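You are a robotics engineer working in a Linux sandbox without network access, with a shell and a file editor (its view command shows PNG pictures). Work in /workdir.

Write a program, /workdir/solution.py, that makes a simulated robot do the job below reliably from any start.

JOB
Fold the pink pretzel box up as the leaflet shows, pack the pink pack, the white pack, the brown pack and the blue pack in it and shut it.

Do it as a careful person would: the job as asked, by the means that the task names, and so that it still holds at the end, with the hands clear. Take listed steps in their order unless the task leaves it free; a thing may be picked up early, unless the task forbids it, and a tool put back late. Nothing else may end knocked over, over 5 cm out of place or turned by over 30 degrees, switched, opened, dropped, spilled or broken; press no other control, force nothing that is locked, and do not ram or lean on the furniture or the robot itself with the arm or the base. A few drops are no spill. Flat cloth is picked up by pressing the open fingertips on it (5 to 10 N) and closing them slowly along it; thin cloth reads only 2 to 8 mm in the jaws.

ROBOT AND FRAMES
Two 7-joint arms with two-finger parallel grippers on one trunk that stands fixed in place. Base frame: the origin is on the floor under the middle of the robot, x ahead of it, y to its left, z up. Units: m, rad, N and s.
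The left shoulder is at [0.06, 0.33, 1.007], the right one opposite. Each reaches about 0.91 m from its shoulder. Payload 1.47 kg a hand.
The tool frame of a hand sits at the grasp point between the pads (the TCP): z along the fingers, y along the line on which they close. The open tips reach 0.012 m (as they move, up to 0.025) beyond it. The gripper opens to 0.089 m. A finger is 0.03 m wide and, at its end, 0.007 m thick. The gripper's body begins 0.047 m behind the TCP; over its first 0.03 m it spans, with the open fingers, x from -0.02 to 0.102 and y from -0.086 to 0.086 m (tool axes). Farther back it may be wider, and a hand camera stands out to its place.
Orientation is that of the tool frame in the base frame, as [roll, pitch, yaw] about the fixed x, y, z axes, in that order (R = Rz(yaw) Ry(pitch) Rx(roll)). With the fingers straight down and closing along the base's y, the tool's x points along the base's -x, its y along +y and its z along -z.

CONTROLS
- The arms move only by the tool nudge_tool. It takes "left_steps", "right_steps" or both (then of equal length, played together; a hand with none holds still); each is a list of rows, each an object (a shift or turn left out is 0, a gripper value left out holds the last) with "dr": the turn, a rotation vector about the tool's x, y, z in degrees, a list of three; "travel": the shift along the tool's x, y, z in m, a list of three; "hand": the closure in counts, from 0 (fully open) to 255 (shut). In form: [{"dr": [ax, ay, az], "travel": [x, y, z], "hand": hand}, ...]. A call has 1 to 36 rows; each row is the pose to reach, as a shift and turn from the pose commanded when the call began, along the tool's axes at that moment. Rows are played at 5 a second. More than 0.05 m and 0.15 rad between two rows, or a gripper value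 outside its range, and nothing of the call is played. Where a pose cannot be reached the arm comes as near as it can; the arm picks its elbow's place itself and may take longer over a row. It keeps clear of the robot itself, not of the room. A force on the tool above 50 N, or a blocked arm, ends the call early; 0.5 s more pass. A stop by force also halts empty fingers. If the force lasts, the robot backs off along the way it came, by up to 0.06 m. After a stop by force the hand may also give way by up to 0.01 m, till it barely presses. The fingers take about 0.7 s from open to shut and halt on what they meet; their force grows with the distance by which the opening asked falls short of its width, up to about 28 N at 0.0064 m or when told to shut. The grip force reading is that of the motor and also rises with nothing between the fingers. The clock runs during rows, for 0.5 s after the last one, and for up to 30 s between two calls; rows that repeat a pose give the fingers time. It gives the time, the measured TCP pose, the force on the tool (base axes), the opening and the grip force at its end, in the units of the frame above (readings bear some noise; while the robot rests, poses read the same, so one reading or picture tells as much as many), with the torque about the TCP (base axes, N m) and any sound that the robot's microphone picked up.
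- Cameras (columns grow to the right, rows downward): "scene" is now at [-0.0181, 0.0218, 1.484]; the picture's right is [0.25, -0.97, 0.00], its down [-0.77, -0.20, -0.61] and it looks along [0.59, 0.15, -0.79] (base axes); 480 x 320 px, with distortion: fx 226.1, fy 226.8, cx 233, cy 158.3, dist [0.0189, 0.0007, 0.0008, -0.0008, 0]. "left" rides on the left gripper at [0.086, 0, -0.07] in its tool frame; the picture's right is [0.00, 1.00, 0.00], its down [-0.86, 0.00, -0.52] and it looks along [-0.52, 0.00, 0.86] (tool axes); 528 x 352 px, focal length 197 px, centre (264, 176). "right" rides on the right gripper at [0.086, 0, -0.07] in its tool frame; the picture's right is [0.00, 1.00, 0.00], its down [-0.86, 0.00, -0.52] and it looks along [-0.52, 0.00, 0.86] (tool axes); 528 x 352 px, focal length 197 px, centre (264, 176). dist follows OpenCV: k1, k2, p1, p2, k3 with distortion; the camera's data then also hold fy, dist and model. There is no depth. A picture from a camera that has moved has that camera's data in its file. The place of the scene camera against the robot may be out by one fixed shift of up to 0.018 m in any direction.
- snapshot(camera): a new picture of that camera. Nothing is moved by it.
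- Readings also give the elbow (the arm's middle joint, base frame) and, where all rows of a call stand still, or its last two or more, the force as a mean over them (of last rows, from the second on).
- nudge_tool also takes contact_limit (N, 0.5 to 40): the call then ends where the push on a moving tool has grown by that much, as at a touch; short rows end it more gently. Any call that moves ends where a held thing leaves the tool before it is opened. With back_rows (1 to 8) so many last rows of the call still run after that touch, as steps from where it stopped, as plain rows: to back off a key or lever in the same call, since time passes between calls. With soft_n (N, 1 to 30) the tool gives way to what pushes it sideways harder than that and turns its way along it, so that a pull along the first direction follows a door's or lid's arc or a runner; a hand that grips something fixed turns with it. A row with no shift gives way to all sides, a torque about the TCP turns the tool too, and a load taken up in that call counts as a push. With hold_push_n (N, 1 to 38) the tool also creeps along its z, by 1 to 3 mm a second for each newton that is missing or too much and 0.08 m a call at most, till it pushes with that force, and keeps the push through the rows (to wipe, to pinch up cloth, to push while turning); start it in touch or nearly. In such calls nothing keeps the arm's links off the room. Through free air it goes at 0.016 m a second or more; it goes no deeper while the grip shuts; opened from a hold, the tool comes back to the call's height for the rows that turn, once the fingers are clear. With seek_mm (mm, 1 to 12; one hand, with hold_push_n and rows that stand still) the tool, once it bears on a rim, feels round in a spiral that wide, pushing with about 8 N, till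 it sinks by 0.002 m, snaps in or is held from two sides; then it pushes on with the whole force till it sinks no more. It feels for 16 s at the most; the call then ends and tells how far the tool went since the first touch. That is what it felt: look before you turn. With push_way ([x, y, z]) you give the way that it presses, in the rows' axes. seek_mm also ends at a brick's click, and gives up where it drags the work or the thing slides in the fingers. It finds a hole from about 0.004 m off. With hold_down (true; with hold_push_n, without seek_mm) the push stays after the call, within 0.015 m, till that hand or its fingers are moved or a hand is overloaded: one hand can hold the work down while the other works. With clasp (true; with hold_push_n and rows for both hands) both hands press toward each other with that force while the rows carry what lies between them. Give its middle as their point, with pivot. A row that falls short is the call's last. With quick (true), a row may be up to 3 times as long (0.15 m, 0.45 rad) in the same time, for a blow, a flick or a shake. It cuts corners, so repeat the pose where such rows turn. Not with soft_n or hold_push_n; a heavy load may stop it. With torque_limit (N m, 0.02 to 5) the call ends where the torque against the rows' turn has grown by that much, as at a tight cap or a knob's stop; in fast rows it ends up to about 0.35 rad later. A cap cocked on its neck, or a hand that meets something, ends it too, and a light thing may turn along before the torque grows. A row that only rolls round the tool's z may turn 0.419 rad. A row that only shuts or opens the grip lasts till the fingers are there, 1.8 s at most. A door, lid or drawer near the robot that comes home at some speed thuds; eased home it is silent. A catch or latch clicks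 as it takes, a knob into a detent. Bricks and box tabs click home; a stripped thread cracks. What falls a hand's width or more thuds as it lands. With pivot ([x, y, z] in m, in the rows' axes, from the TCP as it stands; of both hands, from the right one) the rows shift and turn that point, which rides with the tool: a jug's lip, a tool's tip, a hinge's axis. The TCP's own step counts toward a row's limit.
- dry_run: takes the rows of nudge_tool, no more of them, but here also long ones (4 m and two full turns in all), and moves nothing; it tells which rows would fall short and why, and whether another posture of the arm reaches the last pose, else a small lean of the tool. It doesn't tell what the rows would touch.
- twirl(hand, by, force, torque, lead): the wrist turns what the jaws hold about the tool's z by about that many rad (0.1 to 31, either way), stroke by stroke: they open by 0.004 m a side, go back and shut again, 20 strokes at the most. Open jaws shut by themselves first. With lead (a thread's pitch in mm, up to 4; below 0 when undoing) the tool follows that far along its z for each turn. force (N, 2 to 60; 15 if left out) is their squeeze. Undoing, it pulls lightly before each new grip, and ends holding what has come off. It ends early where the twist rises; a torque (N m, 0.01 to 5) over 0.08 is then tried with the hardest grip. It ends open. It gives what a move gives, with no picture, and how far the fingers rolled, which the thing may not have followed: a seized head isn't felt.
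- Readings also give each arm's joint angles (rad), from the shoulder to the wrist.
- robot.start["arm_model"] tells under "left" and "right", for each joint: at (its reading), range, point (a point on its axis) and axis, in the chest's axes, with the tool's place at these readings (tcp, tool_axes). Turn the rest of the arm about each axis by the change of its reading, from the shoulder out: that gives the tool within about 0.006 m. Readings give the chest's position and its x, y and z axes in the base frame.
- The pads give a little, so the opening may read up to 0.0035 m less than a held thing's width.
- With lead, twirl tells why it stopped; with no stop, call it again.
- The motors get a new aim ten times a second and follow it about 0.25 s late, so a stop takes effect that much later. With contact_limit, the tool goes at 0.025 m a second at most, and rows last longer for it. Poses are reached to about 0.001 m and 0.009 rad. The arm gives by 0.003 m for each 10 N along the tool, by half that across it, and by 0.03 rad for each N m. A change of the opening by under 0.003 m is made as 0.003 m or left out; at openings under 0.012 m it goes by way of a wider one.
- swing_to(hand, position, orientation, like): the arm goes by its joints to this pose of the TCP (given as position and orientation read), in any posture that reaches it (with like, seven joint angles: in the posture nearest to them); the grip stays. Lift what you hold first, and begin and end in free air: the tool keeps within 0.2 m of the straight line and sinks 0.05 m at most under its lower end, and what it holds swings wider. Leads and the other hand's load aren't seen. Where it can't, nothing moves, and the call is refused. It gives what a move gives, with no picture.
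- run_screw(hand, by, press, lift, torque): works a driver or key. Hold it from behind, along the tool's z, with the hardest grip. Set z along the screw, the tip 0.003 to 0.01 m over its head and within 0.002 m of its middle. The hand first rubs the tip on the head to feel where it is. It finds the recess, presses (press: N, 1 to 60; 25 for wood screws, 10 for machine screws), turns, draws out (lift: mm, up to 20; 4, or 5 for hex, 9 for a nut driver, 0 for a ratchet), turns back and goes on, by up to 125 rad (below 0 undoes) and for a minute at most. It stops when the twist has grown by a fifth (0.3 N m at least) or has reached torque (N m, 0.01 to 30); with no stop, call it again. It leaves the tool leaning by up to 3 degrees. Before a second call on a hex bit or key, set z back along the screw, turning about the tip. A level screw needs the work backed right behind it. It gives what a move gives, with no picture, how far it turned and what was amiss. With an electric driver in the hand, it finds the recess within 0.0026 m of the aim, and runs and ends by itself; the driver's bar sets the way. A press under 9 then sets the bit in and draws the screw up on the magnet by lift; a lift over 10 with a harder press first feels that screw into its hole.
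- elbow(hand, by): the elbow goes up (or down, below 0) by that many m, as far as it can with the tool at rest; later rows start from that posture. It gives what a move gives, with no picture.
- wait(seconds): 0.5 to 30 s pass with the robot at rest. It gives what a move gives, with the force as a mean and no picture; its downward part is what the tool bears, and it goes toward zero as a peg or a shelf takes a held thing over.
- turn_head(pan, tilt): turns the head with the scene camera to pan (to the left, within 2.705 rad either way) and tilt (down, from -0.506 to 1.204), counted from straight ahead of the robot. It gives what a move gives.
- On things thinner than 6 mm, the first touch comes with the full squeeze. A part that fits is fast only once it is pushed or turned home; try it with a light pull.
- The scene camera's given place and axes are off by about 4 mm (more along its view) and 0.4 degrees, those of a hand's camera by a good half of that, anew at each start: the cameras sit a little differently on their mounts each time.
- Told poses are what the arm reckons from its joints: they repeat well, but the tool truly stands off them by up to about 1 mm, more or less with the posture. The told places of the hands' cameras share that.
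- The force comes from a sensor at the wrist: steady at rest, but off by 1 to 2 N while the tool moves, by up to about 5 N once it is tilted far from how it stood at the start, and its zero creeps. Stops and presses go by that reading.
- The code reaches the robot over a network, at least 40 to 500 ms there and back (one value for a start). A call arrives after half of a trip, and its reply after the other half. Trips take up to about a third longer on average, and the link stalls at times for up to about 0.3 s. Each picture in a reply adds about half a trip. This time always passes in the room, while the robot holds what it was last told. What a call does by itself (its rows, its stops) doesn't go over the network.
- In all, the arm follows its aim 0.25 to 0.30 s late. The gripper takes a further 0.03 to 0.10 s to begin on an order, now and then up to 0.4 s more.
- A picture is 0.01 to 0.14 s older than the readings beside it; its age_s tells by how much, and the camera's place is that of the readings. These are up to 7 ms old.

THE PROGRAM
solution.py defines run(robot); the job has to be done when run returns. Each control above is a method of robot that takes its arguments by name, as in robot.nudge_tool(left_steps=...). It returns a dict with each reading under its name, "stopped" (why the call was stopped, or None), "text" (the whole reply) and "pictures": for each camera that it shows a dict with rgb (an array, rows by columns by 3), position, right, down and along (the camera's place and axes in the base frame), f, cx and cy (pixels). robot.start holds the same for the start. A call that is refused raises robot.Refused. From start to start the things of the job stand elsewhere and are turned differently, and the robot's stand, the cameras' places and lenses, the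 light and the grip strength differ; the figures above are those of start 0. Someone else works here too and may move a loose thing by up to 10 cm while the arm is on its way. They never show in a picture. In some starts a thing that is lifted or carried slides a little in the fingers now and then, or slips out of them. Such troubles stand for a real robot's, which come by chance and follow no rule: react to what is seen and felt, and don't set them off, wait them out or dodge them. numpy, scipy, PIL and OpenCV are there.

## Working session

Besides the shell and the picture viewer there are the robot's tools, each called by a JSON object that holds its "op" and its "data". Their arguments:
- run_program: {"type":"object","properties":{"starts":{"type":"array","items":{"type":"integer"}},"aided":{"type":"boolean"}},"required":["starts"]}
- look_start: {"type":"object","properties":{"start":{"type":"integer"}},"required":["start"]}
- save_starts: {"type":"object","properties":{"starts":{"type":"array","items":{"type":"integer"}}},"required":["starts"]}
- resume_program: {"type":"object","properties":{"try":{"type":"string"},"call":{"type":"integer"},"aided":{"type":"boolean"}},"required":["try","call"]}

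Start 0 reads:
time_s: 0.0
left_position: [0.4269, 0.32, 1.0439]
left_orientation: [-3.142, 0.0, 3.141]
left_wrist_force: [0.0, 0.0, 0.0]
left_wrist_torque: [0.0, 0.0, 0.0]
left_width: 0.0889
left_grasp_force: 0.2
left_joint angles: [1.185, -0.679, -0.862, 2.166, -0.499, 1.473, -2.642]
left_elbow: [0.0379, 0.491, 1.2559]
right_position: [0.3798, -0.0956, 1.0666]
right_orientation: [-3.141, 0.0, -3.141]
right_wrist_force: [0.0, 0.0, 0.0]
right_wrist_torque: [0.0, 0.0, 0.0]
right_width: 0.0889
right_grasp_force: 0.0
right_joint angles: [0.866, -0.286, -0.199, 2.042, -0.058, 1.381, -2.456]
right_elbow: [0.0461, -0.3622, 1.303]
chest position: [-0.0001, -0.0002, 1.007]
chest axes: [[1.0, -0.0002, 0.0], [0.0002, 1.0, 0.0], [0.0, 0.0, 1.0]]
head pan, tilt: [0.255, 0.911]
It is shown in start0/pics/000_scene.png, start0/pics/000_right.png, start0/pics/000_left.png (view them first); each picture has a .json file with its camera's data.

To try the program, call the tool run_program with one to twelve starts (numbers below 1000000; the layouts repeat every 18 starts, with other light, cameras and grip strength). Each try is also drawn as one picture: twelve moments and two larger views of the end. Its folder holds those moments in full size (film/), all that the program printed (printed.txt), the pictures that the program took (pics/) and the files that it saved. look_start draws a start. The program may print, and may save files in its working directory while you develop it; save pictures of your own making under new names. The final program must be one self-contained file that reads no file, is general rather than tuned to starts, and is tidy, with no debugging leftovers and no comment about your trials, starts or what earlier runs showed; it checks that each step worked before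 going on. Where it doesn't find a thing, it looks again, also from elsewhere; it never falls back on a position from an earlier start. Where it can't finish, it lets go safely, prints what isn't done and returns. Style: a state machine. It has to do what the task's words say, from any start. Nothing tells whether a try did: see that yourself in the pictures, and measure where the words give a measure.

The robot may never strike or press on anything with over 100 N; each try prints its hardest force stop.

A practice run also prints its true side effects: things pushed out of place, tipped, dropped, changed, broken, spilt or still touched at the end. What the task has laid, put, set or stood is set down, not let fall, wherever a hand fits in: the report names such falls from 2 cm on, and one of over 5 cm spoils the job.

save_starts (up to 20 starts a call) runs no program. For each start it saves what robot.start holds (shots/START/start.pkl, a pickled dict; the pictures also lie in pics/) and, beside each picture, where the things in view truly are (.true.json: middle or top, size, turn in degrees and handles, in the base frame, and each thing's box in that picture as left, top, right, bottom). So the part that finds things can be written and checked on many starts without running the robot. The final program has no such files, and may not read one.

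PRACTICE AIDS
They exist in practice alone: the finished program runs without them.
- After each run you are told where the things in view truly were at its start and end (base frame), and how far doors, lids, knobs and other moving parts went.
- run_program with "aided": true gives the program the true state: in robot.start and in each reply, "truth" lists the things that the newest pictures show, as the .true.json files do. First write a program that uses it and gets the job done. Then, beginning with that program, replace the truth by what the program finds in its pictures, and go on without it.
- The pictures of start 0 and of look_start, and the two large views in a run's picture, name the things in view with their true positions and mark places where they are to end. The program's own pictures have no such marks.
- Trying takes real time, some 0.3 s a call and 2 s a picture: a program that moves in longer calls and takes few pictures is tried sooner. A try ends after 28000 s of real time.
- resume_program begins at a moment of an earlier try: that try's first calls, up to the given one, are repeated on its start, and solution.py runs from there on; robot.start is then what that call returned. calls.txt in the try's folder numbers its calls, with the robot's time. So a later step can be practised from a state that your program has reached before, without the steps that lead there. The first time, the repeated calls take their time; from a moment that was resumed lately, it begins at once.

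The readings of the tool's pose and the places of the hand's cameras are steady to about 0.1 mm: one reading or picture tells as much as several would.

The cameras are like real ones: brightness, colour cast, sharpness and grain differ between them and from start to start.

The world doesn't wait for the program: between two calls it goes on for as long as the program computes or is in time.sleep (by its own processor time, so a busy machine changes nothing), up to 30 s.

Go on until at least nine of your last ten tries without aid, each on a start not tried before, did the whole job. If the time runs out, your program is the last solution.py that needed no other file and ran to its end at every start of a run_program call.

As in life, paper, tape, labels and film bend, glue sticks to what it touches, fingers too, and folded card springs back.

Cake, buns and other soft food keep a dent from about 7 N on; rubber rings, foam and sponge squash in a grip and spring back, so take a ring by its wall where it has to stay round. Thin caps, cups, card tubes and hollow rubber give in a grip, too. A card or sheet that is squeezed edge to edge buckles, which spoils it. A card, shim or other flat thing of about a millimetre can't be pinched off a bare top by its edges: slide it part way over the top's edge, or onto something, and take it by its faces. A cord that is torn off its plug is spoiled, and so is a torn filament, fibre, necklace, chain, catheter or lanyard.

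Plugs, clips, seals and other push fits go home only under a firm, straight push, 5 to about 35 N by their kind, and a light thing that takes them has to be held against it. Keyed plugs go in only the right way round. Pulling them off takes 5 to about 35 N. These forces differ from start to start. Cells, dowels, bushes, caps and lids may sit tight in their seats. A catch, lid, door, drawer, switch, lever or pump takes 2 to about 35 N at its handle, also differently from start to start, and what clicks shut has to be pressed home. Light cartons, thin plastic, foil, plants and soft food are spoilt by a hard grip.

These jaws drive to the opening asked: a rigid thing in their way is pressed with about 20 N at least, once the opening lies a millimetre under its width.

```bash
cd /workdir; ls -laR . | head -50; cat start0/pics/*.json; nproc; free -g; python3 -c "import cv2, scipy, numpy; print(cv2.__version__, scipy.__version__, numpy.__version__)"
```

```text
.:
total 16
drwxr-xr-x  4 agent agent 4096 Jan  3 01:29 .
drwxr-xr-x 22 root  root  4096 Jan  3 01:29 ..
drwxr-xr-x  2 agent agent 4096 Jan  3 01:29 pics
drwxr-xr-x  3 agent agent 4096 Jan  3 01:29 start0

./pics:
total 8
drwxr-xr-x 2 agent agent 4096 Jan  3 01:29 .
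drwxr-xr-x 4 agent agent 4096 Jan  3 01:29 ..

./start0:
total 12
drwxr-xr-x 3 agent agent 4096 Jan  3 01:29 .
drwxr-xr-x 4 agent agent 4096 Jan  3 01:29 ..
drwxr-xr-x 2 agent agent 4096 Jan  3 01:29 pics

./start0/pics:
total 820
drwxr-xr-x 2 agent agent   4096 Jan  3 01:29 .
drwxr-xr-x 3 agent agent   4096 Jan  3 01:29 ..
-rw-r--r-- 1 agent agent    194 Jan  1  1970 000_left.json
-rw-r--r-- 1 agent agent 298693 Jan  1  1970 000_left.png
-rw-r--r-- 1 agent agent    197 Jan  1  1970 000_right.json
-rw-r--r-- 1 agent agent 291291 Jan  1  1970 000_right.png
-rw-r--r-- 1 agent agent    276 Jan  1  1970 000_scene.json
-rw-r--r-- 1 agent agent 223234 Jan  1  1970 000_scene.png
{"position": [0.3413, 0.3202, 1.114], "right": [0.0012, 1.0, 0.0001], "down": [0.8558, -0.001, 0.5174], "along": [0.5174, -0.0005, -0.8558], "f": 197.3, "cx": 264.0, "cy": 176.0, "age_s": 0.026}{"position": [0.2943, -0.0951, 1.1375], "right": [0.0008, 1.0, -0.0003], "down": [0.8556, -0.0005, 0.5177], "along": [0.5177, -0.0006, -0.8556], "f": 197.3, "cx": 264.0, "cy": 176.0, "age_s": 0.04}{"position": [-0.0181, 0.0218, 1.484], "right": [0.2516, -0.9678, 0.0], "down": [-0.7652, -0.1989, -0.6123], "along": [0.5926, 0.1541, -0.7906], "f": 226.1, "cx": 233.0, "cy": 158.3, "fy": 226.8, "dist": [0.0189, 0.0007, 0.0008, -0.0008, 0], "model": "radial", "age_s": 0.032}2
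               total        used        free      shared  buff/cache   available
Mem:               3           0           3           0           0           3
Swap:              0           0           0
4.12.0 1.16.1 2.3.5
```

View /workdir/start0/pics/000_scene.png

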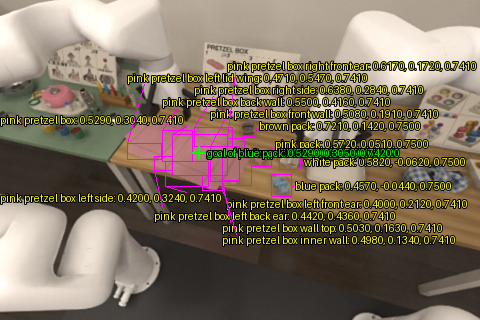

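View /workdir/start0/pics/000_right.png

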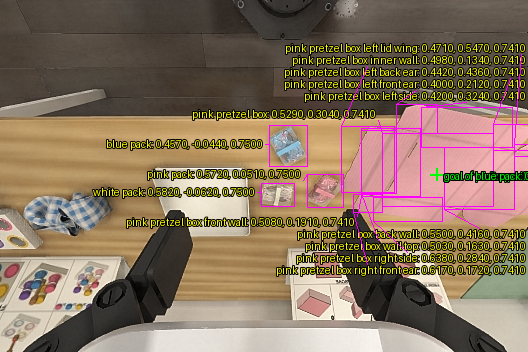

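View /workdir/start0/pics/000_left.png

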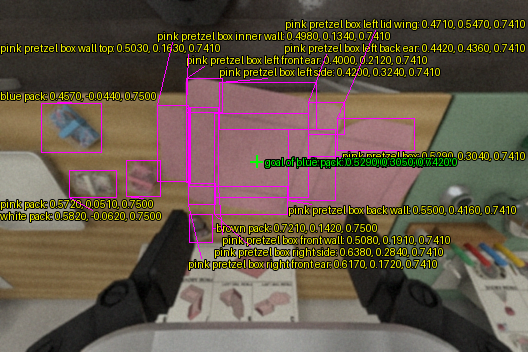

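{"op": "save_starts", "data": {"starts": [0,1,2,3,4,5,6,7,8,9,10,11,12,13,14,15,16,17]}}

```text
shots/0: start.pkl, pics/000_scene.true.json, pics/000_right.true.json, pics/000_left.true.json
shots/1: start.pkl, pics/000_scene.true.json, pics/000_right.true.json, pics/000_left.true.json
shots/2: start.pkl, pics/000_scene.true.json, pics/000_right.true.json, pics/000_left.true.json
shots/3: start.pkl, pics/000_scene.true.json, pics/000_right.true.json, pics/000_left.true.json
shots/4: start.pkl, pics/000_scene.true.json, pics/000_right.true.json, pics/000_left.true.json
shots/5: start.pkl, pics/000_scene.true.json, pics/000_right.true.json, pics/000_left.true.json
shots/6: start.pkl, pics/000_scene.true.json, pics/000_right.true.json, pics/000_left.true.json
shots/7: start.pkl, pics/000_scene.true.json, pics/000_right.true.json, pics/000_left.true.json
shots/8: start.pkl, pics/000_scene.true.json, pics/000_right.true.json, pics/000_left.true.json
shots/9: start.pkl, pics/000_scene.true.json, pics/000_right.true.json, pics/000_left.true.json
shots/10: start.pkl, pics/000_scene.true.json, pics/000_right.true.json, pics/000_left.true.json
shots/11: start.pkl, pics/000_scene.true.json, pics/000_right.true.json, pics/000_left.true.json
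shots/12: start.pkl, pics/000_scene.true.json, pics/000_right.true.json, pics/000_left.true.json
shots/13: start.pkl, pics/000_scene.true.json, pics/000_right.true.json, pics/000_left.true.json
shots/14: start.pkl, pics/000_scene.true.json, pics/000_right.true.json, pics/000_left.true.json
shots/15: start.pkl, pics/000_scene.true.json, pics/000_right.true.json, pics/000_left.true.json
shots/16: start.pkl, pics/000_scene.true.json, pics/000_right.true.json, pics/000_left.true.json
shots/17: start.pkl, pics/000_scene.true.json, pics/000_right.true.json, pics/000_left.true.json
```

```bash
cd /workdir; ls shots/0 shots/0/pics; cat shots/0/pics/000_left.true.json; echo; cat shots/0/pics/000_scene.true.json; python3 -c "
import pickle
d=pickle.load(open('shots/0/start.pkl','rb'))
for k,v in d.items():
    if k=='pictures':
        for c,p in v.items(): print(c,{a:(b if a!='rgb' else b.shape) for a,b in p.items()})
    else: print(k,':',v)
"
```

```text
shots/0:
pics
start.pkl

shots/0/pics:
000_left.json
000_left.png
000_left.true.json
000_right.json
000_right.png
000_right.true.json
000_scene.json
000_scene.png
000_scene.true.json
{"time_s": 0.0, "things": [{"name": "pink pretzel box", "centre": [0.529, 0.304, 0.741], "size": [0.167, 0.174, 0.002], "yaw": -11.0, "tilt": 0, "foot_top_z": [0.74, 0.742], "box": [214, 113, 308, 197]}, {"name": "pink pack", "centre": [0.572, 0.051, 0.75], "size": [0.052, 0.074, 0.021], "yaw": -117.0, "tilt": 0, "foot_top_z": [0.74, 0.761], "box": [126, 160, 160, 196]}, {"name": "pink pretzel box inside", "top": [0.529, 0.305, 0.742], "size": [0.141, 0.141], "yaw": -11.0}, {"name": "white pack", "centre": [0.582, -0.062, 0.75], "size": [0.052, 0.074, 0.021], "yaw": 173.0, "tilt": 0, "foot_top_z": [0.74, 0.761], "box": [69, 170, 116, 197]}, {"name":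 "brown pack", "centre": [0.721, 0.142, 0.75], "size": [0.052, 0.074, 0.021], "yaw": 111.0, "tilt": 0, "foot_top_z": [0.74, 0.761], "box": [189, 214, 212, 242]}, {"name": "blue pack", "centre": [0.457, -0.044, 0.75], "size": [0.052, 0.074, 0.021], "yaw": -59.0, "tilt": 0, "foot_top_z": [0.74, 0.761], "box": [41, 103, 101, 152]}, {"name": "pink pretzel box left side", "centre": [0.42, 0.324, 0.741], "moves": "turns", "axis": [0.18, 0.98, 0.0], "pivot": [0.447, 0.319, 0.741], "now": -0.0, "shut_open": [90.0, 0.0], "box": [219, 82, 316, 129]}, {"name": "pink pretzel box left front ear", "centre": [0.4, 0.212, 0.741], "handles": [[0.407, 0.188, 0.741]], "moves": "turns", "axis": [-0.98, 0.18, 0.0], "pivot": [0.405, 0.241, 0.741], "now": -0.0, "shut_open": [90.0, 0.0], "box": [186, 78, 222, 112]}, {"name": "pink pretzel box left back ear", "centre": [0.442, 0.436, 0.741], "handles": [[0.456, 0.455, 0.741]], "moves": "turns", "axis": [0.98, -0.18, 0.0], "pivot": [0.436, 0.407, 0.741], "now": 0.0, "shut_open": [90.0, 0.0], "box": [308, 102, 344, 134]}, {"name": "pink pretzel box front wall", "centre": [0.508, 0.191, 0.741], "moves": "turns", "axis": [-0.98, 0.18, 0.0], "pivot": [0.513, 0.218, 0.741], "now": -0.0, "shut_open": [90.0, 0.0], "box": [189, 107, 218, 186]}, {"name": "pink pretzel box back wall", "centre": [0.55, 0.416, 0.741], "moves": "turns", "axis": [0.98, -0.18, 0.0], "pivot": [0.545, 0.389, 0.741], "now": -0.0, "shut_open": [90.0, 0.0], "box": [288, 129, 335, 200]}, {"name": "pink pretzel box wall top", "centre": [0.503, 0.163, 0.741], "moves": "turns", "axis": [-0.98, 0.18, 0.0], "pivot": [0.503, 0.165, 0.741], "now": -0.0, "shut_open": [90.0, 0.0], "box": [186, 108, 190, 182]}, {"name": "pink pretzel box inner wall", "centre": [0.498, 0.134, 0.741], "handles":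 [[0.494, 0.116, 0.741]], "moves": "turns", "axis": [-0.98, 0.18, 0.0], "pivot": [0.503, 0.16, 0.741], "now": -0.0, "shut_open": [90.0, 0.0], "box": [157, 105, 188, 181]}, {"name": "pink pretzel box right side", "centre": [0.638, 0.284, 0.741], "moves": "turns", "axis": [-0.18, -0.98, 0.0], "pivot": [0.611, 0.289, 0.741], "now": -0.0, "shut_open": [90.0, 0.0], "box": [214, 186, 287, 214]}, {"name": "pink pretzel box left lid wing", "centre": [0.471, 0.547, 0.741], "handles": [[0.456, 0.563, 0.741]], "moves": "turns", "axis": [0.18, 0.98, 0.0], "pivot": [0.492, 0.54, 0.741], "now": 0.0, "shut_open": [90.0, 0.0], "box": [337, 118, 414, 150]}, {"name": "pink pretzel box right front ear", "centre": [0.617, 0.172, 0.741], "handles": [[0.608, 0.15, 0.741]], "moves": "turns", "axis": [-0.98, 0.18, 0.0], "pivot": [0.623, 0.2, 0.741], "now": -0.0, "shut_open": [90.0, 0.0], "box": [188, 183, 215, 204]}]}
{"time_s": 0.0, "things": [{"name": "pink pretzel box", "centre": [0.529, 0.304, 0.741], "size": [0.167, 0.174, 0.002], "yaw": -11.0, "tilt": 0, "foot_top_z": [0.74, 0.742], "box": [172, 134, 227, 175]}, {"name": "pink pack", "centre": [0.572, 0.051, 0.75], "size": [0.052, 0.074, 0.021], "yaw": -117.0, "tilt": 0, "foot_top_z": [0.74, 0.761], "box": [251, 147, 271, 166]}, {"name": "pink pretzel box inside", "top": [0.529, 0.305, 0.742], "size": [0.141, 0.141], "yaw": -11.0}, {"name": "white pack", "centre": [0.582, -0.062, 0.75], "size": [0.052, 0.074, 0.021], "yaw": 173.0, "tilt": 0, "foot_top_z": [0.74, 0.761], "box": [279, 151, 300, 169]}, {"name": "brown pack", "centre": [0.721, 0.142, 0.75], "size": [0.052, 0.074, 0.021], "yaw": 111.0, "tilt": 0, "foot_top_z": [0.74, 0.761], "box": [241, 121, 255, 136]}, {"name": "blue pack", "centre": [0.457, -0.044, 0.75], "size": [0.052, 0.074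, 0.021], "yaw": -59.0, "tilt": 0, "foot_top_z": [0.74, 0.761], "box": [271, 174, 291, 196]}, {"name": "pink pretzel box left side", "centre": [0.42, 0.324, 0.741], "moves": "turns", "axis": [0.18, 0.98, 0.0], "pivot": [0.447, 0.319, 0.741], "now": -0.0, "shut_open": [90.0, 0.0], "box": [165, 161, 208, 186]}, {"name": "pink pretzel box left front ear", "centre": [0.4, 0.212, 0.741], "handles": [[0.407, 0.188, 0.741]], "moves": "turns", "axis": [-0.98, 0.18, 0.0], "pivot": [0.405, 0.241, 0.741], "now": -0.0, "shut_open": [90.0, 0.0], "box": [202, 175, 222, 190]}, {"name": "pink pretzel box left back ear", "centre": [0.442, 0.436, 0.741], "handles": [[0.456, 0.455, 0.741]], "moves": "turns", "axis": [0.98, -0.18, 0.0], "pivot": [0.436, 0.407, 0.741], "now": 0.0, "shut_open": [90.0, 0.0], "box": [154, 156, 172, 170]}, {"name": "pink pretzel box front wall", "centre": [0.508, 0.191, 0.741], "moves": "turns", "axis": [-0.98, 0.18, 0.0], "pivot": [0.513, 0.218, 0.741], "now": -0.0, "shut_open": [90.0, 0.0], "box": [210, 146, 239, 181]}, {"name": "pink pretzel box back wall", "centre": [0.55, 0.416, 0.741], "moves": "turns", "axis": [0.98, -0.18, 0.0], "pivot": [0.545, 0.389, 0.741], "now": -0.0, "shut_open": [90.0, 0.0], "box": [162, 130, 192, 161]}, {"name": "pink pretzel box wall top", "centre": [0.503, 0.163, 0.741], "moves": "turns", "axis": [-0.98, 0.18, 0.0], "pivot": [0.503, 0.165, 0.741], "now": -0.0, "shut_open": [90.0, 0.0], "box": [222, 151, 239, 180]}, {"name": "pink pretzel box inner wall", "centre": [0.498, 0.134, 0.741], "handles": [[0.494, 0.116, 0.741]], "moves": "turns", "axis": [-0.98, 0.18, 0.0], "pivot": [0.503, 0.16, 0.741], "now": -0.0, "shut_open": [90.0, 0.0], "box": [222, 151, 251, 185]}, {"name": "pink pretzel box right side", "centre": [0.638, 0.284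, 0.741], "moves": "turns", "axis": [-0.18, -0.98, 0.0], "pivot": [0.611, 0.289, 0.741], "now": -0.0, "shut_open": [90.0, 0.0], "box": [194, 127, 232, 146]}, {"name": "pink pretzel box left lid wing", "centre": [0.471, 0.547, 0.741], "handles": [[0.456, 0.563, 0.741]], "moves": "turns", "axis": [0.18, 0.98, 0.0], "pivot": [0.492, 0.54, 0.741], "now": 0.0, "shut_open": [90.0, 0.0], "box": [127, 143, 161, 159]}, {"name": "pink pretzel box right front ear", "centre": [0.617, 0.172, 0.741], "handles": [[0.608, 0.15, 0.741]], "moves": "turns", "axis": [-0.98, 0.18, 0.0], "pivot": [0.623, 0.2, 0.741], "now": -0.0, "shut_open": [90.0, 0.0], "box": [227, 138, 244, 150]}]}stopped : None
text : time_s: 0.0
left_position: [0.4269, 0.32, 1.0439]
left_orientation: [-3.142, 0.0, 3.141]
left_wrist_force: [0.0, 0.0, 0.0]
left_wrist_torque: [0.0, 0.0, 0.0]
left_width: 0.0889
left_grasp_force: 0.2
left_joint angles: [1.185, -0.679, -0.862, 2.166, -0.499, 1.473, -2.642]
left_elbow: [0.0379, 0.491, 1.2559]
right_position: [0.3798, -0.0956, 1.0666]
right_orientation: [-3.141, 0.0, -3.141]
right_wrist_force: [0.0, 0.0, 0.0]
right_wrist_torque: [0.0, 0.0, 0.0]
right_width: 0.0889
right_grasp_force: 0.0
right_joint angles: [0.866, -0.286, -0.199, 2.042, -0.058, 1.381, -2.456]
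right_elbow: [0.0461, -0.3622, 1.303]
chest position: [-0.0001, -0.0002, 1.007]
chest axes: [[1.0, -0.0002, 0.0], [0.0002, 1.0, 0.0], [0.0, 0.0, 1.0]]
head pan, tilt: [0.255, 0.911]
time_s : 0.0
left_position : [0.4269, 0.32, 1.0439]
left_orientation : [-3.142, 0.0, 3.141]
left_wrist_force : [0.0, 0.0, 0.0]
left_wrist_torque : [0.0, 0.0, 0.0]
left_width : 0.0889
left_grasp_force : 0.2
left_joint angles : [1.185, -0.679, -0.862, 2.166, -0.499, 1.473, -2.642]
left_elbow : [0.0379, 0.491, 1.2559]
right_position : [0.3798, -0.0956, 1.0666]
right_orientation : [-3.141, 0.0, -3.141]
right_wrist_force : [0.0, 0.0, 0.0]
right_wrist_torque : [0.0, 0.0, 0.0]
right_width : 0.0889
right_grasp_force : 0.0
right_joint angles : [0.866, -0.286, -0.199, 2.042, -0.058, 1.381, -2.456]
right_elbow : [0.0461, -0.3622, 1.303]
chest position : [-0.0001, -0.0002, 1.007]
chest axes : [[1.0, -0.0002, 0.0], [0.0002, 1.0, 0.0], [0.0, 0.0, 1.0]]
head pan, tilt : [0.255, 0.911]
scene {'position': array([-0.0181,  0.0218,  1.484 ]), 'right': array([ 0.2516, -0.9678,  0.    ]), 'down': array([-0.7652, -0.1989, -0.6123]), 'along': array([ 0.5926,  0.1541, -0.7906]), 'f': 226.1, 'cx': 233.0, 'cy': 158.3, 'fy': 226.8, 'dist': array([ 0.0189,  0.0007,  0.0008, -0.0008,  0.    ]), 'model': 'radial', 'age_s': 0.032, 'rgb': (320, 480, 3)}
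right {'position': array([ 0.2943, -0.0951,  1.1375]), 'right': array([ 8.e-04,  1.e+00, -3.e-04]), 'down': array([ 8.556e-01, -5.000e-04,  5.177e-01]), 'along': array([ 5.177e-01, -6.000e-04, -8.556e-01]), 'f': 197.3, 'cx': 264.0, 'cy': 176.0, 'age_s': 0.04, 'rgb': (352, 528, 3)}
left {'position': array([0.3413, 0.3202, 1.114 ]), 'right': array([1.2e-03, 1.0e+00, 1.0e-04]), 'down': array([ 0.8558, -0.001 ,  0.5174]), 'along': array([ 5.174e-01, -5.000e-04, -8.558e-01]), 'f': 197.3, 'cx': 264.0, 'cy': 176.0, 'age_s': 0.026, 'rgb': (352, 528, 3)}
arm_model : {'left': {'at': [1.18473, -0.67911, -0.86254, 2.16578, -0.49951, 1.47341, -2.64173], 'range': [[-3.05433, 3.05433], [-2.02458, 2.05949], [-3.05433, 3.05433], [-0.05236, 3.15905], [-3.05433, 3.05433], [-1.65806, 3.10669], [-3.05433, 3.05433]], 'point': [[0.06, 0.33, 0.0], [0.06, 0.33, 0.0], [-0.0093, 0.5005, 0.228], [0.0376, 0.4909, 0.2494], [0.3603, 0.3567, 0.2836], [0.3603, 0.3567, 0.2836], [0.427, 0.3202, 0.1866]], 'axis': [[0.0, 0.0, -1.0], [0.9264, 0.3766, 0.0], [0.2365, -0.5818, -0.7782], [0.3801, 0.7925, -0.477], [-0.8731, 0.4776, 0.0978], [0.4799, 0.8773, -0.0004], [0.0006, 0.0001, 1.0]], 'slides': [False, False, False, False, False, False, False], 'tcp': [0.4269, 0.3202, 0.0368], 'tool_axes': [[-1.0, 0.0007, 0.0006], [0.0007, 1.0, -0.0001], [-0.0006, -0.0001, -1.0]]}, 'right': {'at': [0.86586, -0.28571, -0.19984, 2.04273, -0.05707, 1.38003, -2.45655], 'range': [[-3.05433, 3.05433], [-2.02458, 2.05949], [-3.05433, 3.05433], [-0.05236, 3.15905], [-3.05433, 3.05433], [-1.65806, 3.10669], [-3.05433, 3.05433]], 'point': [[0.06, -0.33, 0.0], [0.06, -0.33, 0.0], [0.0065, -0.3929, 0.2811], [0.0464, -0.362, 0.2956], [0.3211, -0.1435, 0.3065], [0.3211, -0.1435, 0.3065], [0.3799, -0.0955, 0.2094]], 'axis': [[0.0, 0.0, 1.0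], [-0.7616, 0.648, 0.0], [-0.1826, -0.2146, 0.9595], [-0.6231, 0.7802, 0.0559], [0.7605, 0.6209, -0.1901], [-0.6325, 0.7746, 0.0], [-0.0004, -0.0004, -1.0]], 'slides': [False, False, False, False, False, False, False], 'tcp': [0.3798, -0.0955, 0.0596], 'tool_axes': [[-1.0, 0.0004, 0.0004], [0.0004, 1.0, -0.0004], [-0.0004, -0.0004, -1.0]]}}
```

```bash
cd /workdir; mkdir -p tmp; python3 -c "
from PIL import Image
ims=[Image.open(f'shots/0/pics/000_{c}.png').resize((1056,704),Image.LANCZOS) for c in ['scene','left']]
W=Image.new('RGB',(1056,1408))
for i,im in enumerate(ims): W.paste(im,(0,704*i))
W.save('tmp/a.png')
W=Image.new('RGB',(480*4,320*5))
for s in range(18):
    W.paste(Image.open(f'shots/{s}/pics/000_scene.png'),(480*(s%4),320*(s//4)))
W.save('tmp/b.png')
"
python3 -c "
import json,pickle
for s in range(18):
    T={}
    for c in ['scene','left','right']:
        for t in json.load(open(f'shots/{s}/pics/000_{c}.true.json'))['things']: T[t['name']]=t
    d=pickle.load(open(f'shots/{s}/start.pkl','rb'))
    b=T['pink pretzel box']
    print(s,b['centre'],b['size'],b['yaw'],T['pink pretzel box inside']['size'],d['left_position'],d['right_position'],d['chest position'])
    for n in T:
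        if 'pack' in n: print('    ',n,T[n]['centre'],T[n]['size'],T[n]['yaw'])
    print('    ',[n.replace('pink pretzel box ','') for n in T if 'pack' not in n])
"
```

```text
0 [0.529, 0.304, 0.741] [0.167, 0.174, 0.002] -11.0 [0.141, 0.141] [0.4269, 0.32, 1.0439] [0.3798, -0.0956, 1.0666] [-0.0001, -0.0002, 1.007]
     pink pack [0.572, 0.051, 0.75] [0.052, 0.074, 0.021] -117.0
     white pack [0.582, -0.062, 0.75] [0.052, 0.074, 0.021] 173.0
     brown pack [0.721, 0.142, 0.75] [0.052, 0.074, 0.021] 111.0
     blue pack [0.457, -0.044, 0.75] [0.052, 0.074, 0.021] -59.0
     ['pink pretzel box', 'inside', 'left side', 'left front ear', 'left back ear', 'front wall', 'back wall', 'wall top', 'inner wall', 'right side', 'left lid wing', 'right front ear']
1 [0.543, 0.095, 0.741] [0.167, 0.174, 0.002] 38.0 [0.141, 0.141] [0.4524, 0.0985, 1.0203] [0.4097, -0.2154, 1.0338] [-0.0, -0.0001, 1.0071]
     pink pack [0.421, -0.138, 0.75] [0.052, 0.074, 0.021] -95.0
     white pack [0.395, -0.265, 0.75] [0.052, 0.074, 0.021] -103.0
     brown pack [0.649, -0.163, 0.75] [0.052, 0.074, 0.021] 68.0
     blue pack [0.591, -0.254, 0.75] [0.052, 0.074, 0.021] 101.0
     ['pink pretzel box', 'inside', 'left back ear', 'left side', 'back wall', 'left lid wing', 'left front ear', 'lid', 'front wall', 'right back ear', 'right side', 'wall top']
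2 [0.475, 0.174, 0.741] [0.167, 0.174, 0.002] 18.0 [0.141, 0.141] [0.4112, 0.2112, 1.0258] [0.4737, -0.1995, 0.9988] [-0.0001, 0.0, 1.0069]
     pink pack [0.48, -0.075, 0.75] [0.052, 0.074, 0.021] -88.0
     white pack [0.436, -0.156, 0.75] [0.052, 0.074, 0.021] -103.0
     brown pack [0.651, -0.046, 0.75] [0.052, 0.074, 0.021] -104.0
     blue pack [0.625, -0.168, 0.75] [0.052, 0.074, 0.021] -104.0
     ['pink pretzel box', 'inside', 'back wall', 'left side', 'left back ear', 'white tray', 'right side', 'right back ear', 'front wall', 'lid', 'left front ear', 'inner wall']
3 [0.634, 0.12, 0.741] [0.167, 0.174, 0.002] -27.0 [0.141, 0.141] [0.4447, 0.129, 1.0516] [0.4598, -0.3373, 1.0092] [0.0, 0.0001, 1.0069]
     pink pack [0.531, -0.15, 0.75] [0.052, 0.074, 0.021] -164.0
     white pack [0.539, -0.263, 0.75] [0.052, 0.074, 0.021] -175.0
     brown pack [0.728, -0.155, 0.75] [0.052, 0.074, 0.021] -79.0
     blue pack [0.699, -0.234, 0.75] [0.052, 0.074, 0.021] -96.0
     ['pink pretzel box', 'inside', 'left front ear', 'left side', 'white tray', 'front wall', 'wall top', 'inner wall', 'left back ear', 'back wall', 'right front ear', 'right side']
4 [0.502, 0.188, 0.741] [0.167, 0.174, 0.002] -10.0 [0.141, 0.141] [0.4326, 0.1654, 1.0283] [0.4222, -0.1877, 1.0651] [-0.0001, 0.0, 1.007]
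     pink pack [0.423, -0.148, 0.75] [0.052, 0.074, 0.021] 108.0
     white pack [0.672, -0.209, 0.75] [0.052, 0.074, 0.021] -157.0
     brown pack [0.612, -0.057, 0.75] [0.052, 0.074, 0.021] -7.0
     blue pack [0.563, -0.175, 0.75] [0.052, 0.074, 0.021] -71.0
     ['pink pretzel box', 'inside', 'left side', 'left front ear', 'front wall', 'wall top', 'inner wall', 'left back ear', 'back wall', 'right side', 'right front ear', 'white tray']
5 [0.558, 0.169, 0.741] [0.167, 0.174, 0.002] -6.0 [0.141, 0.141] [0.4297, 0.1724, 1.0736] [0.4214, -0.1904, 1.0193] [-0.0, -0.0001, 1.0071]
     pink pack [0.46, -0.017, 0.752] [0.052, 0.074, 0.021] 82.0
     white pack [0.556, -0.144, 0.75] [0.052, 0.074, 0.021] -37.0
     brown pack [0.683, -0.051, 0.75] [0.052, 0.074, 0.021] -103.0
     blue pack [0.785, -0.077, 0.75] [0.052, 0.074, 0.021] -50.0
     ['pink pretzel box', 'inside', 'left side', 'left front ear', 'left back ear', 'inner wall', 'white tray', 'front wall', 'wall top', 'back wall', 'right side', 'left lid wing']
6 [0.459, 0.251, 0.741] [0.167, 0.174, 0.002] 15.0 [0.141, 0.141] [0.4537, 0.2815, 1.0357] [0.382, -0.0856, 1.0666] [-0.0002, 0.0, 1.0071]
     pink pack [0.372, 0.011, 0.75] [0.052, 0.074, 0.021] -150.0
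     white pack [0.387, -0.109, 0.75] [0.052, 0.074, 0.021] -71.0
     brown pack [0.482, -0.025, 0.75] [0.052, 0.074, 0.021] -97.0
     blue pack [0.652, -0.03, 0.75] [0.052, 0.074, 0.021] 96.0
     ['pink pretzel box', 'inside', 'back wall', 'right side', 'left side', 'right back ear', 'left back ear', 'front wall', 'wall top', 'right front ear', 'left front ear', 'lid']
7 [0.465, 0.055, 0.741] [0.167, 0.174, 0.002] 6.0 [0.141, 0.141] [0.3896, 0.0392, 1.0812] [0.3784, -0.2656, 1.0708] [0.0001, 0.0, 1.007]
     pink pack [0.476, -0.217, 0.75] [0.052, 0.074, 0.021] -96.0
     white pack [0.384, -0.176, 0.75] [0.052, 0.074, 0.021] 12.0
     brown pack [0.593, -0.194, 0.75] [0.052, 0.074, 0.021] 177.0
     blue pack [0.692, -0.148, 0.75] [0.052, 0.074, 0.021] -115.0
     ['pink pretzel box', 'inside', 'left side', 'left front ear', 'left back ear', 'front wall', 'back wall', 'wall top', 'inner wall', 'right side', 'right front ear', 'right back ear']
8 [0.536, 0.234, 0.741] [0.167, 0.174, 0.002] 0.0 [0.141, 0.141] [0.3902, 0.2489, 1.0547] [0.543, -0.1929, 0.9866] [0.0001, -0.0, 1.007]
     pink pack [0.474, -0.059, 0.75] [0.052, 0.074, 0.021] -180.0
     white pack [0.383, -0.072, 0.75] [0.052, 0.074, 0.021] 120.0
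     brown pack [0.671, -0.03, 0.75] [0.052, 0.074, 0.021] 159.0
     blue pack [0.574, -0.084, 0.75] [0.052, 0.074, 0.021] 92.0
     ['pink pretzel box', 'inside', 'white tray', 'left side', 'left back ear', 'left front ear', 'inner wall', 'back wall', 'front wall', 'wall top', 'left lid wing', 'lid']
9 [0.651, 0.226, 0.741] [0.167, 0.174, 0.002] 18.0 [0.141, 0.141] [0.4332, 0.249, 1.0024] [0.4421, -0.1366, 1.0543] [-0.0001, -0.0001, 1.007]
     pink pack [0.546, -0.03, 0.75] [0.052, 0.074, 0.021] -21.0
     white pack [0.514, -0.149, 0.75] [0.052, 0.074, 0.021] 132.0
     brown pack [0.701, -0.031, 0.75] [0.052, 0.074, 0.021] -80.0
     blue pack [0.763, -0.177, 0.75] [0.052, 0.074, 0.021] -65.0
     ['pink pretzel box', 'inside', 'left back ear', 'left side', 'left lid wing', 'back wall', 'left front ear', 'lid', 'front wall', 'wall top', 'right back ear', 'white tray']
10 [0.629, 0.169, 0.741] [0.167, 0.174, 0.002] -26.0 [0.141, 0.141] [0.5968, 0.2388, 0.9943] [0.4597, -0.2193, 1.0224] [-0.0002, 0.0002, 1.0071]
     pink pack [0.518, -0.025, 0.752] [0.052, 0.074, 0.021] 7.0
     white pack [0.562, -0.132, 0.75] [0.052, 0.074, 0.021] -93.0
     brown pack [0.778, -0.045, 0.75] [0.052, 0.074, 0.021] -6.0
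     blue pack [0.679, -0.076, 0.75] [0.052, 0.074, 0.021] -123.0
     ['pink pretzel box', 'inside', 'left side', 'left back ear', 'back wall', 'left front ear', 'front wall', 'right side', 'right back ear', 'left lid wing', 'lid', 'wall top']
11 [0.621, 0.111, 0.741] [0.167, 0.174, 0.002] 22.0 [0.141, 0.141] [0.3859, 0.0676, 1.0592] [0.3918, -0.2461, 1.071] [0.0, 0.0, 1.0071]
     pink pack [0.538, -0.141, 0.75] [0.052, 0.074, 0.021] 20.0
     white pack [0.549, -0.273, 0.75] [0.052, 0.074, 0.021] -114.0
     brown pack [0.664, -0.19, 0.75] [0.052, 0.074, 0.021] -96.0
     blue pack [0.861, -0.199, 0.75] [0.052, 0.074, 0.021] -75.0
     ['pink pretzel box', 'inside', 'left side', 'left back ear', 'left front ear', 'left lid wing', 'back wall', 'front wall', 'lid', 'wall top']
12 [0.588, 0.145, 0.741] [0.167, 0.174, 0.002] 22.0 [0.141, 0.141] [0.425, 0.1809, 1.0353] [0.4142, -0.2064, 1.0184] [0.0001, 0.0, 1.0071]
     pink pack [0.589, -0.124, 0.75] [0.052, 0.074, 0.021] 17.0
     white pack [0.472, -0.207, 0.75] [0.052, 0.074, 0.021] -129.0
     brown pack [0.688, -0.203, 0.75] [0.052, 0.074, 0.021] -78.0
     blue pack [0.496, -0.088, 0.75] [0.052, 0.074, 0.021] 84.0
     ['pink pretzel box', 'inside', 'left back ear', 'left side', 'back wall', 'left lid wing', 'lid', 'left front ear', 'white tray', 'right back ear', 'front wall', 'right side']
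13 [0.55, 0.248, 0.741] [0.167, 0.174, 0.002] 10.0 [0.141, 0.141] [0.423, 0.188, 1.0361] [0.3814, -0.0899, 1.0637] [-0.0001, 0.0001, 1.0072]
     pink pack [0.359, -0.121, 0.75] [0.052, 0.074, 0.021] -101.0
     white pack [0.414, -0.005, 0.75] [0.052, 0.074, 0.021] -90.0
     brown pack [0.61, -0.023, 0.75] [0.052, 0.074, 0.021] -111.0
     blue pack [0.712, -0.066, 0.75] [0.052, 0.074, 0.021] -79.0
     ['pink pretzel box', 'inside', 'left side', 'left front ear', 'left back ear', 'front wall', 'wall top', 'inner wall', 'back wall', 'right side', 'right front ear', 'white tray']
14 [0.551, 0.18, 0.741] [0.167, 0.174, 0.002] -2.0 [0.141, 0.141] [0.4163, 0.2019, 1.0359] [0.4289, -0.1743, 1.0283] [-0.0001, 0.0002, 1.0071]
     pink pack [0.446, -0.063, 0.75] [0.052, 0.074, 0.021] 158.0
     white pack [0.49, -0.17, 0.75] [0.052, 0.074, 0.021] 63.0
     brown pack [0.607, -0.093, 0.75] [0.052, 0.074, 0.021] -38.0
     blue pack [0.719, -0.133, 0.75] [0.052, 0.074, 0.021] -157.0
     ['pink pretzel box', 'inside', 'left side', 'left back ear', 'left front ear', 'back wall', 'front wall', 'inner wall', 'wall top', 'left lid wing', 'white tray', 'right side']
15 [0.648, 0.245, 0.741] [0.167, 0.174, 0.002] 26.0 [0.141, 0.141] [0.4148, 0.204, 1.0676] [0.4193, -0.1955, 1.0626] [-0.0001, -0.0001, 1.007]
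     pink pack [0.54, 0.002, 0.75] [0.052, 0.074, 0.021] 141.0
     white pack [0.547, -0.119, 0.75] [0.052, 0.074, 0.021] -14.0
     brown pack [0.683, -0.026, 0.75] [0.052, 0.074, 0.021] 79.0
     blue pack [0.714, -0.12, 0.75] [0.052, 0.074, 0.021] 91.0
     ['pink pretzel box', 'inside', 'left back ear', 'left side', 'left lid wing', 'left front ear', 'back wall', 'white tray', 'lid', 'front wall', 'wall top']
16 [0.611, 0.21, 0.741] [0.167, 0.174, 0.002] 21.0 [0.141, 0.141] [0.4232, 0.1882, 1.0612] [0.4447, -0.2055, 1.0016] [0.0, 0.0, 1.0069]
     pink pack [0.526, -0.001, 0.75] [0.052, 0.074, 0.021] -94.0
     white pack [0.544, -0.12, 0.75] [0.052, 0.074, 0.021] 100.0
     brown pack [0.709, -0.01, 0.75] [0.052, 0.074, 0.021] 83.0
     blue pack [0.692, -0.115, 0.75] [0.052, 0.074, 0.021] -27.0
     ['pink pretzel box', 'inside', 'left side', 'left back ear', 'white tray', 'left front ear', 'back wall', 'left lid wing', 'front wall', 'lid', 'wall top', 'inner wall']
17 [0.508, 0.119, 0.741] [0.167, 0.174, 0.002] -36.0 [0.141, 0.141] [0.4781, 0.1874, 0.9878] [0.4894, -0.2446, 1.0098] [-0.0, -0.0003, 1.007]
     pink pack [0.435, -0.062, 0.752] [0.052, 0.074, 0.021] -69.0
     white pack [0.459, -0.189, 0.75] [0.052, 0.074, 0.021] -89.0
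     brown pack [0.732, -0.089, 0.75] [0.052, 0.074, 0.021] 168.0
     blue pack [0.629, -0.099, 0.75] [0.052, 0.074, 0.021] -115.0
     ['pink pretzel box', 'inside', 'left side', 'left back ear', 'back wall', 'white tray', 'left front ear', 'front wall', 'right side', 'right back ear', 'wall top', 'left lid wing']
```

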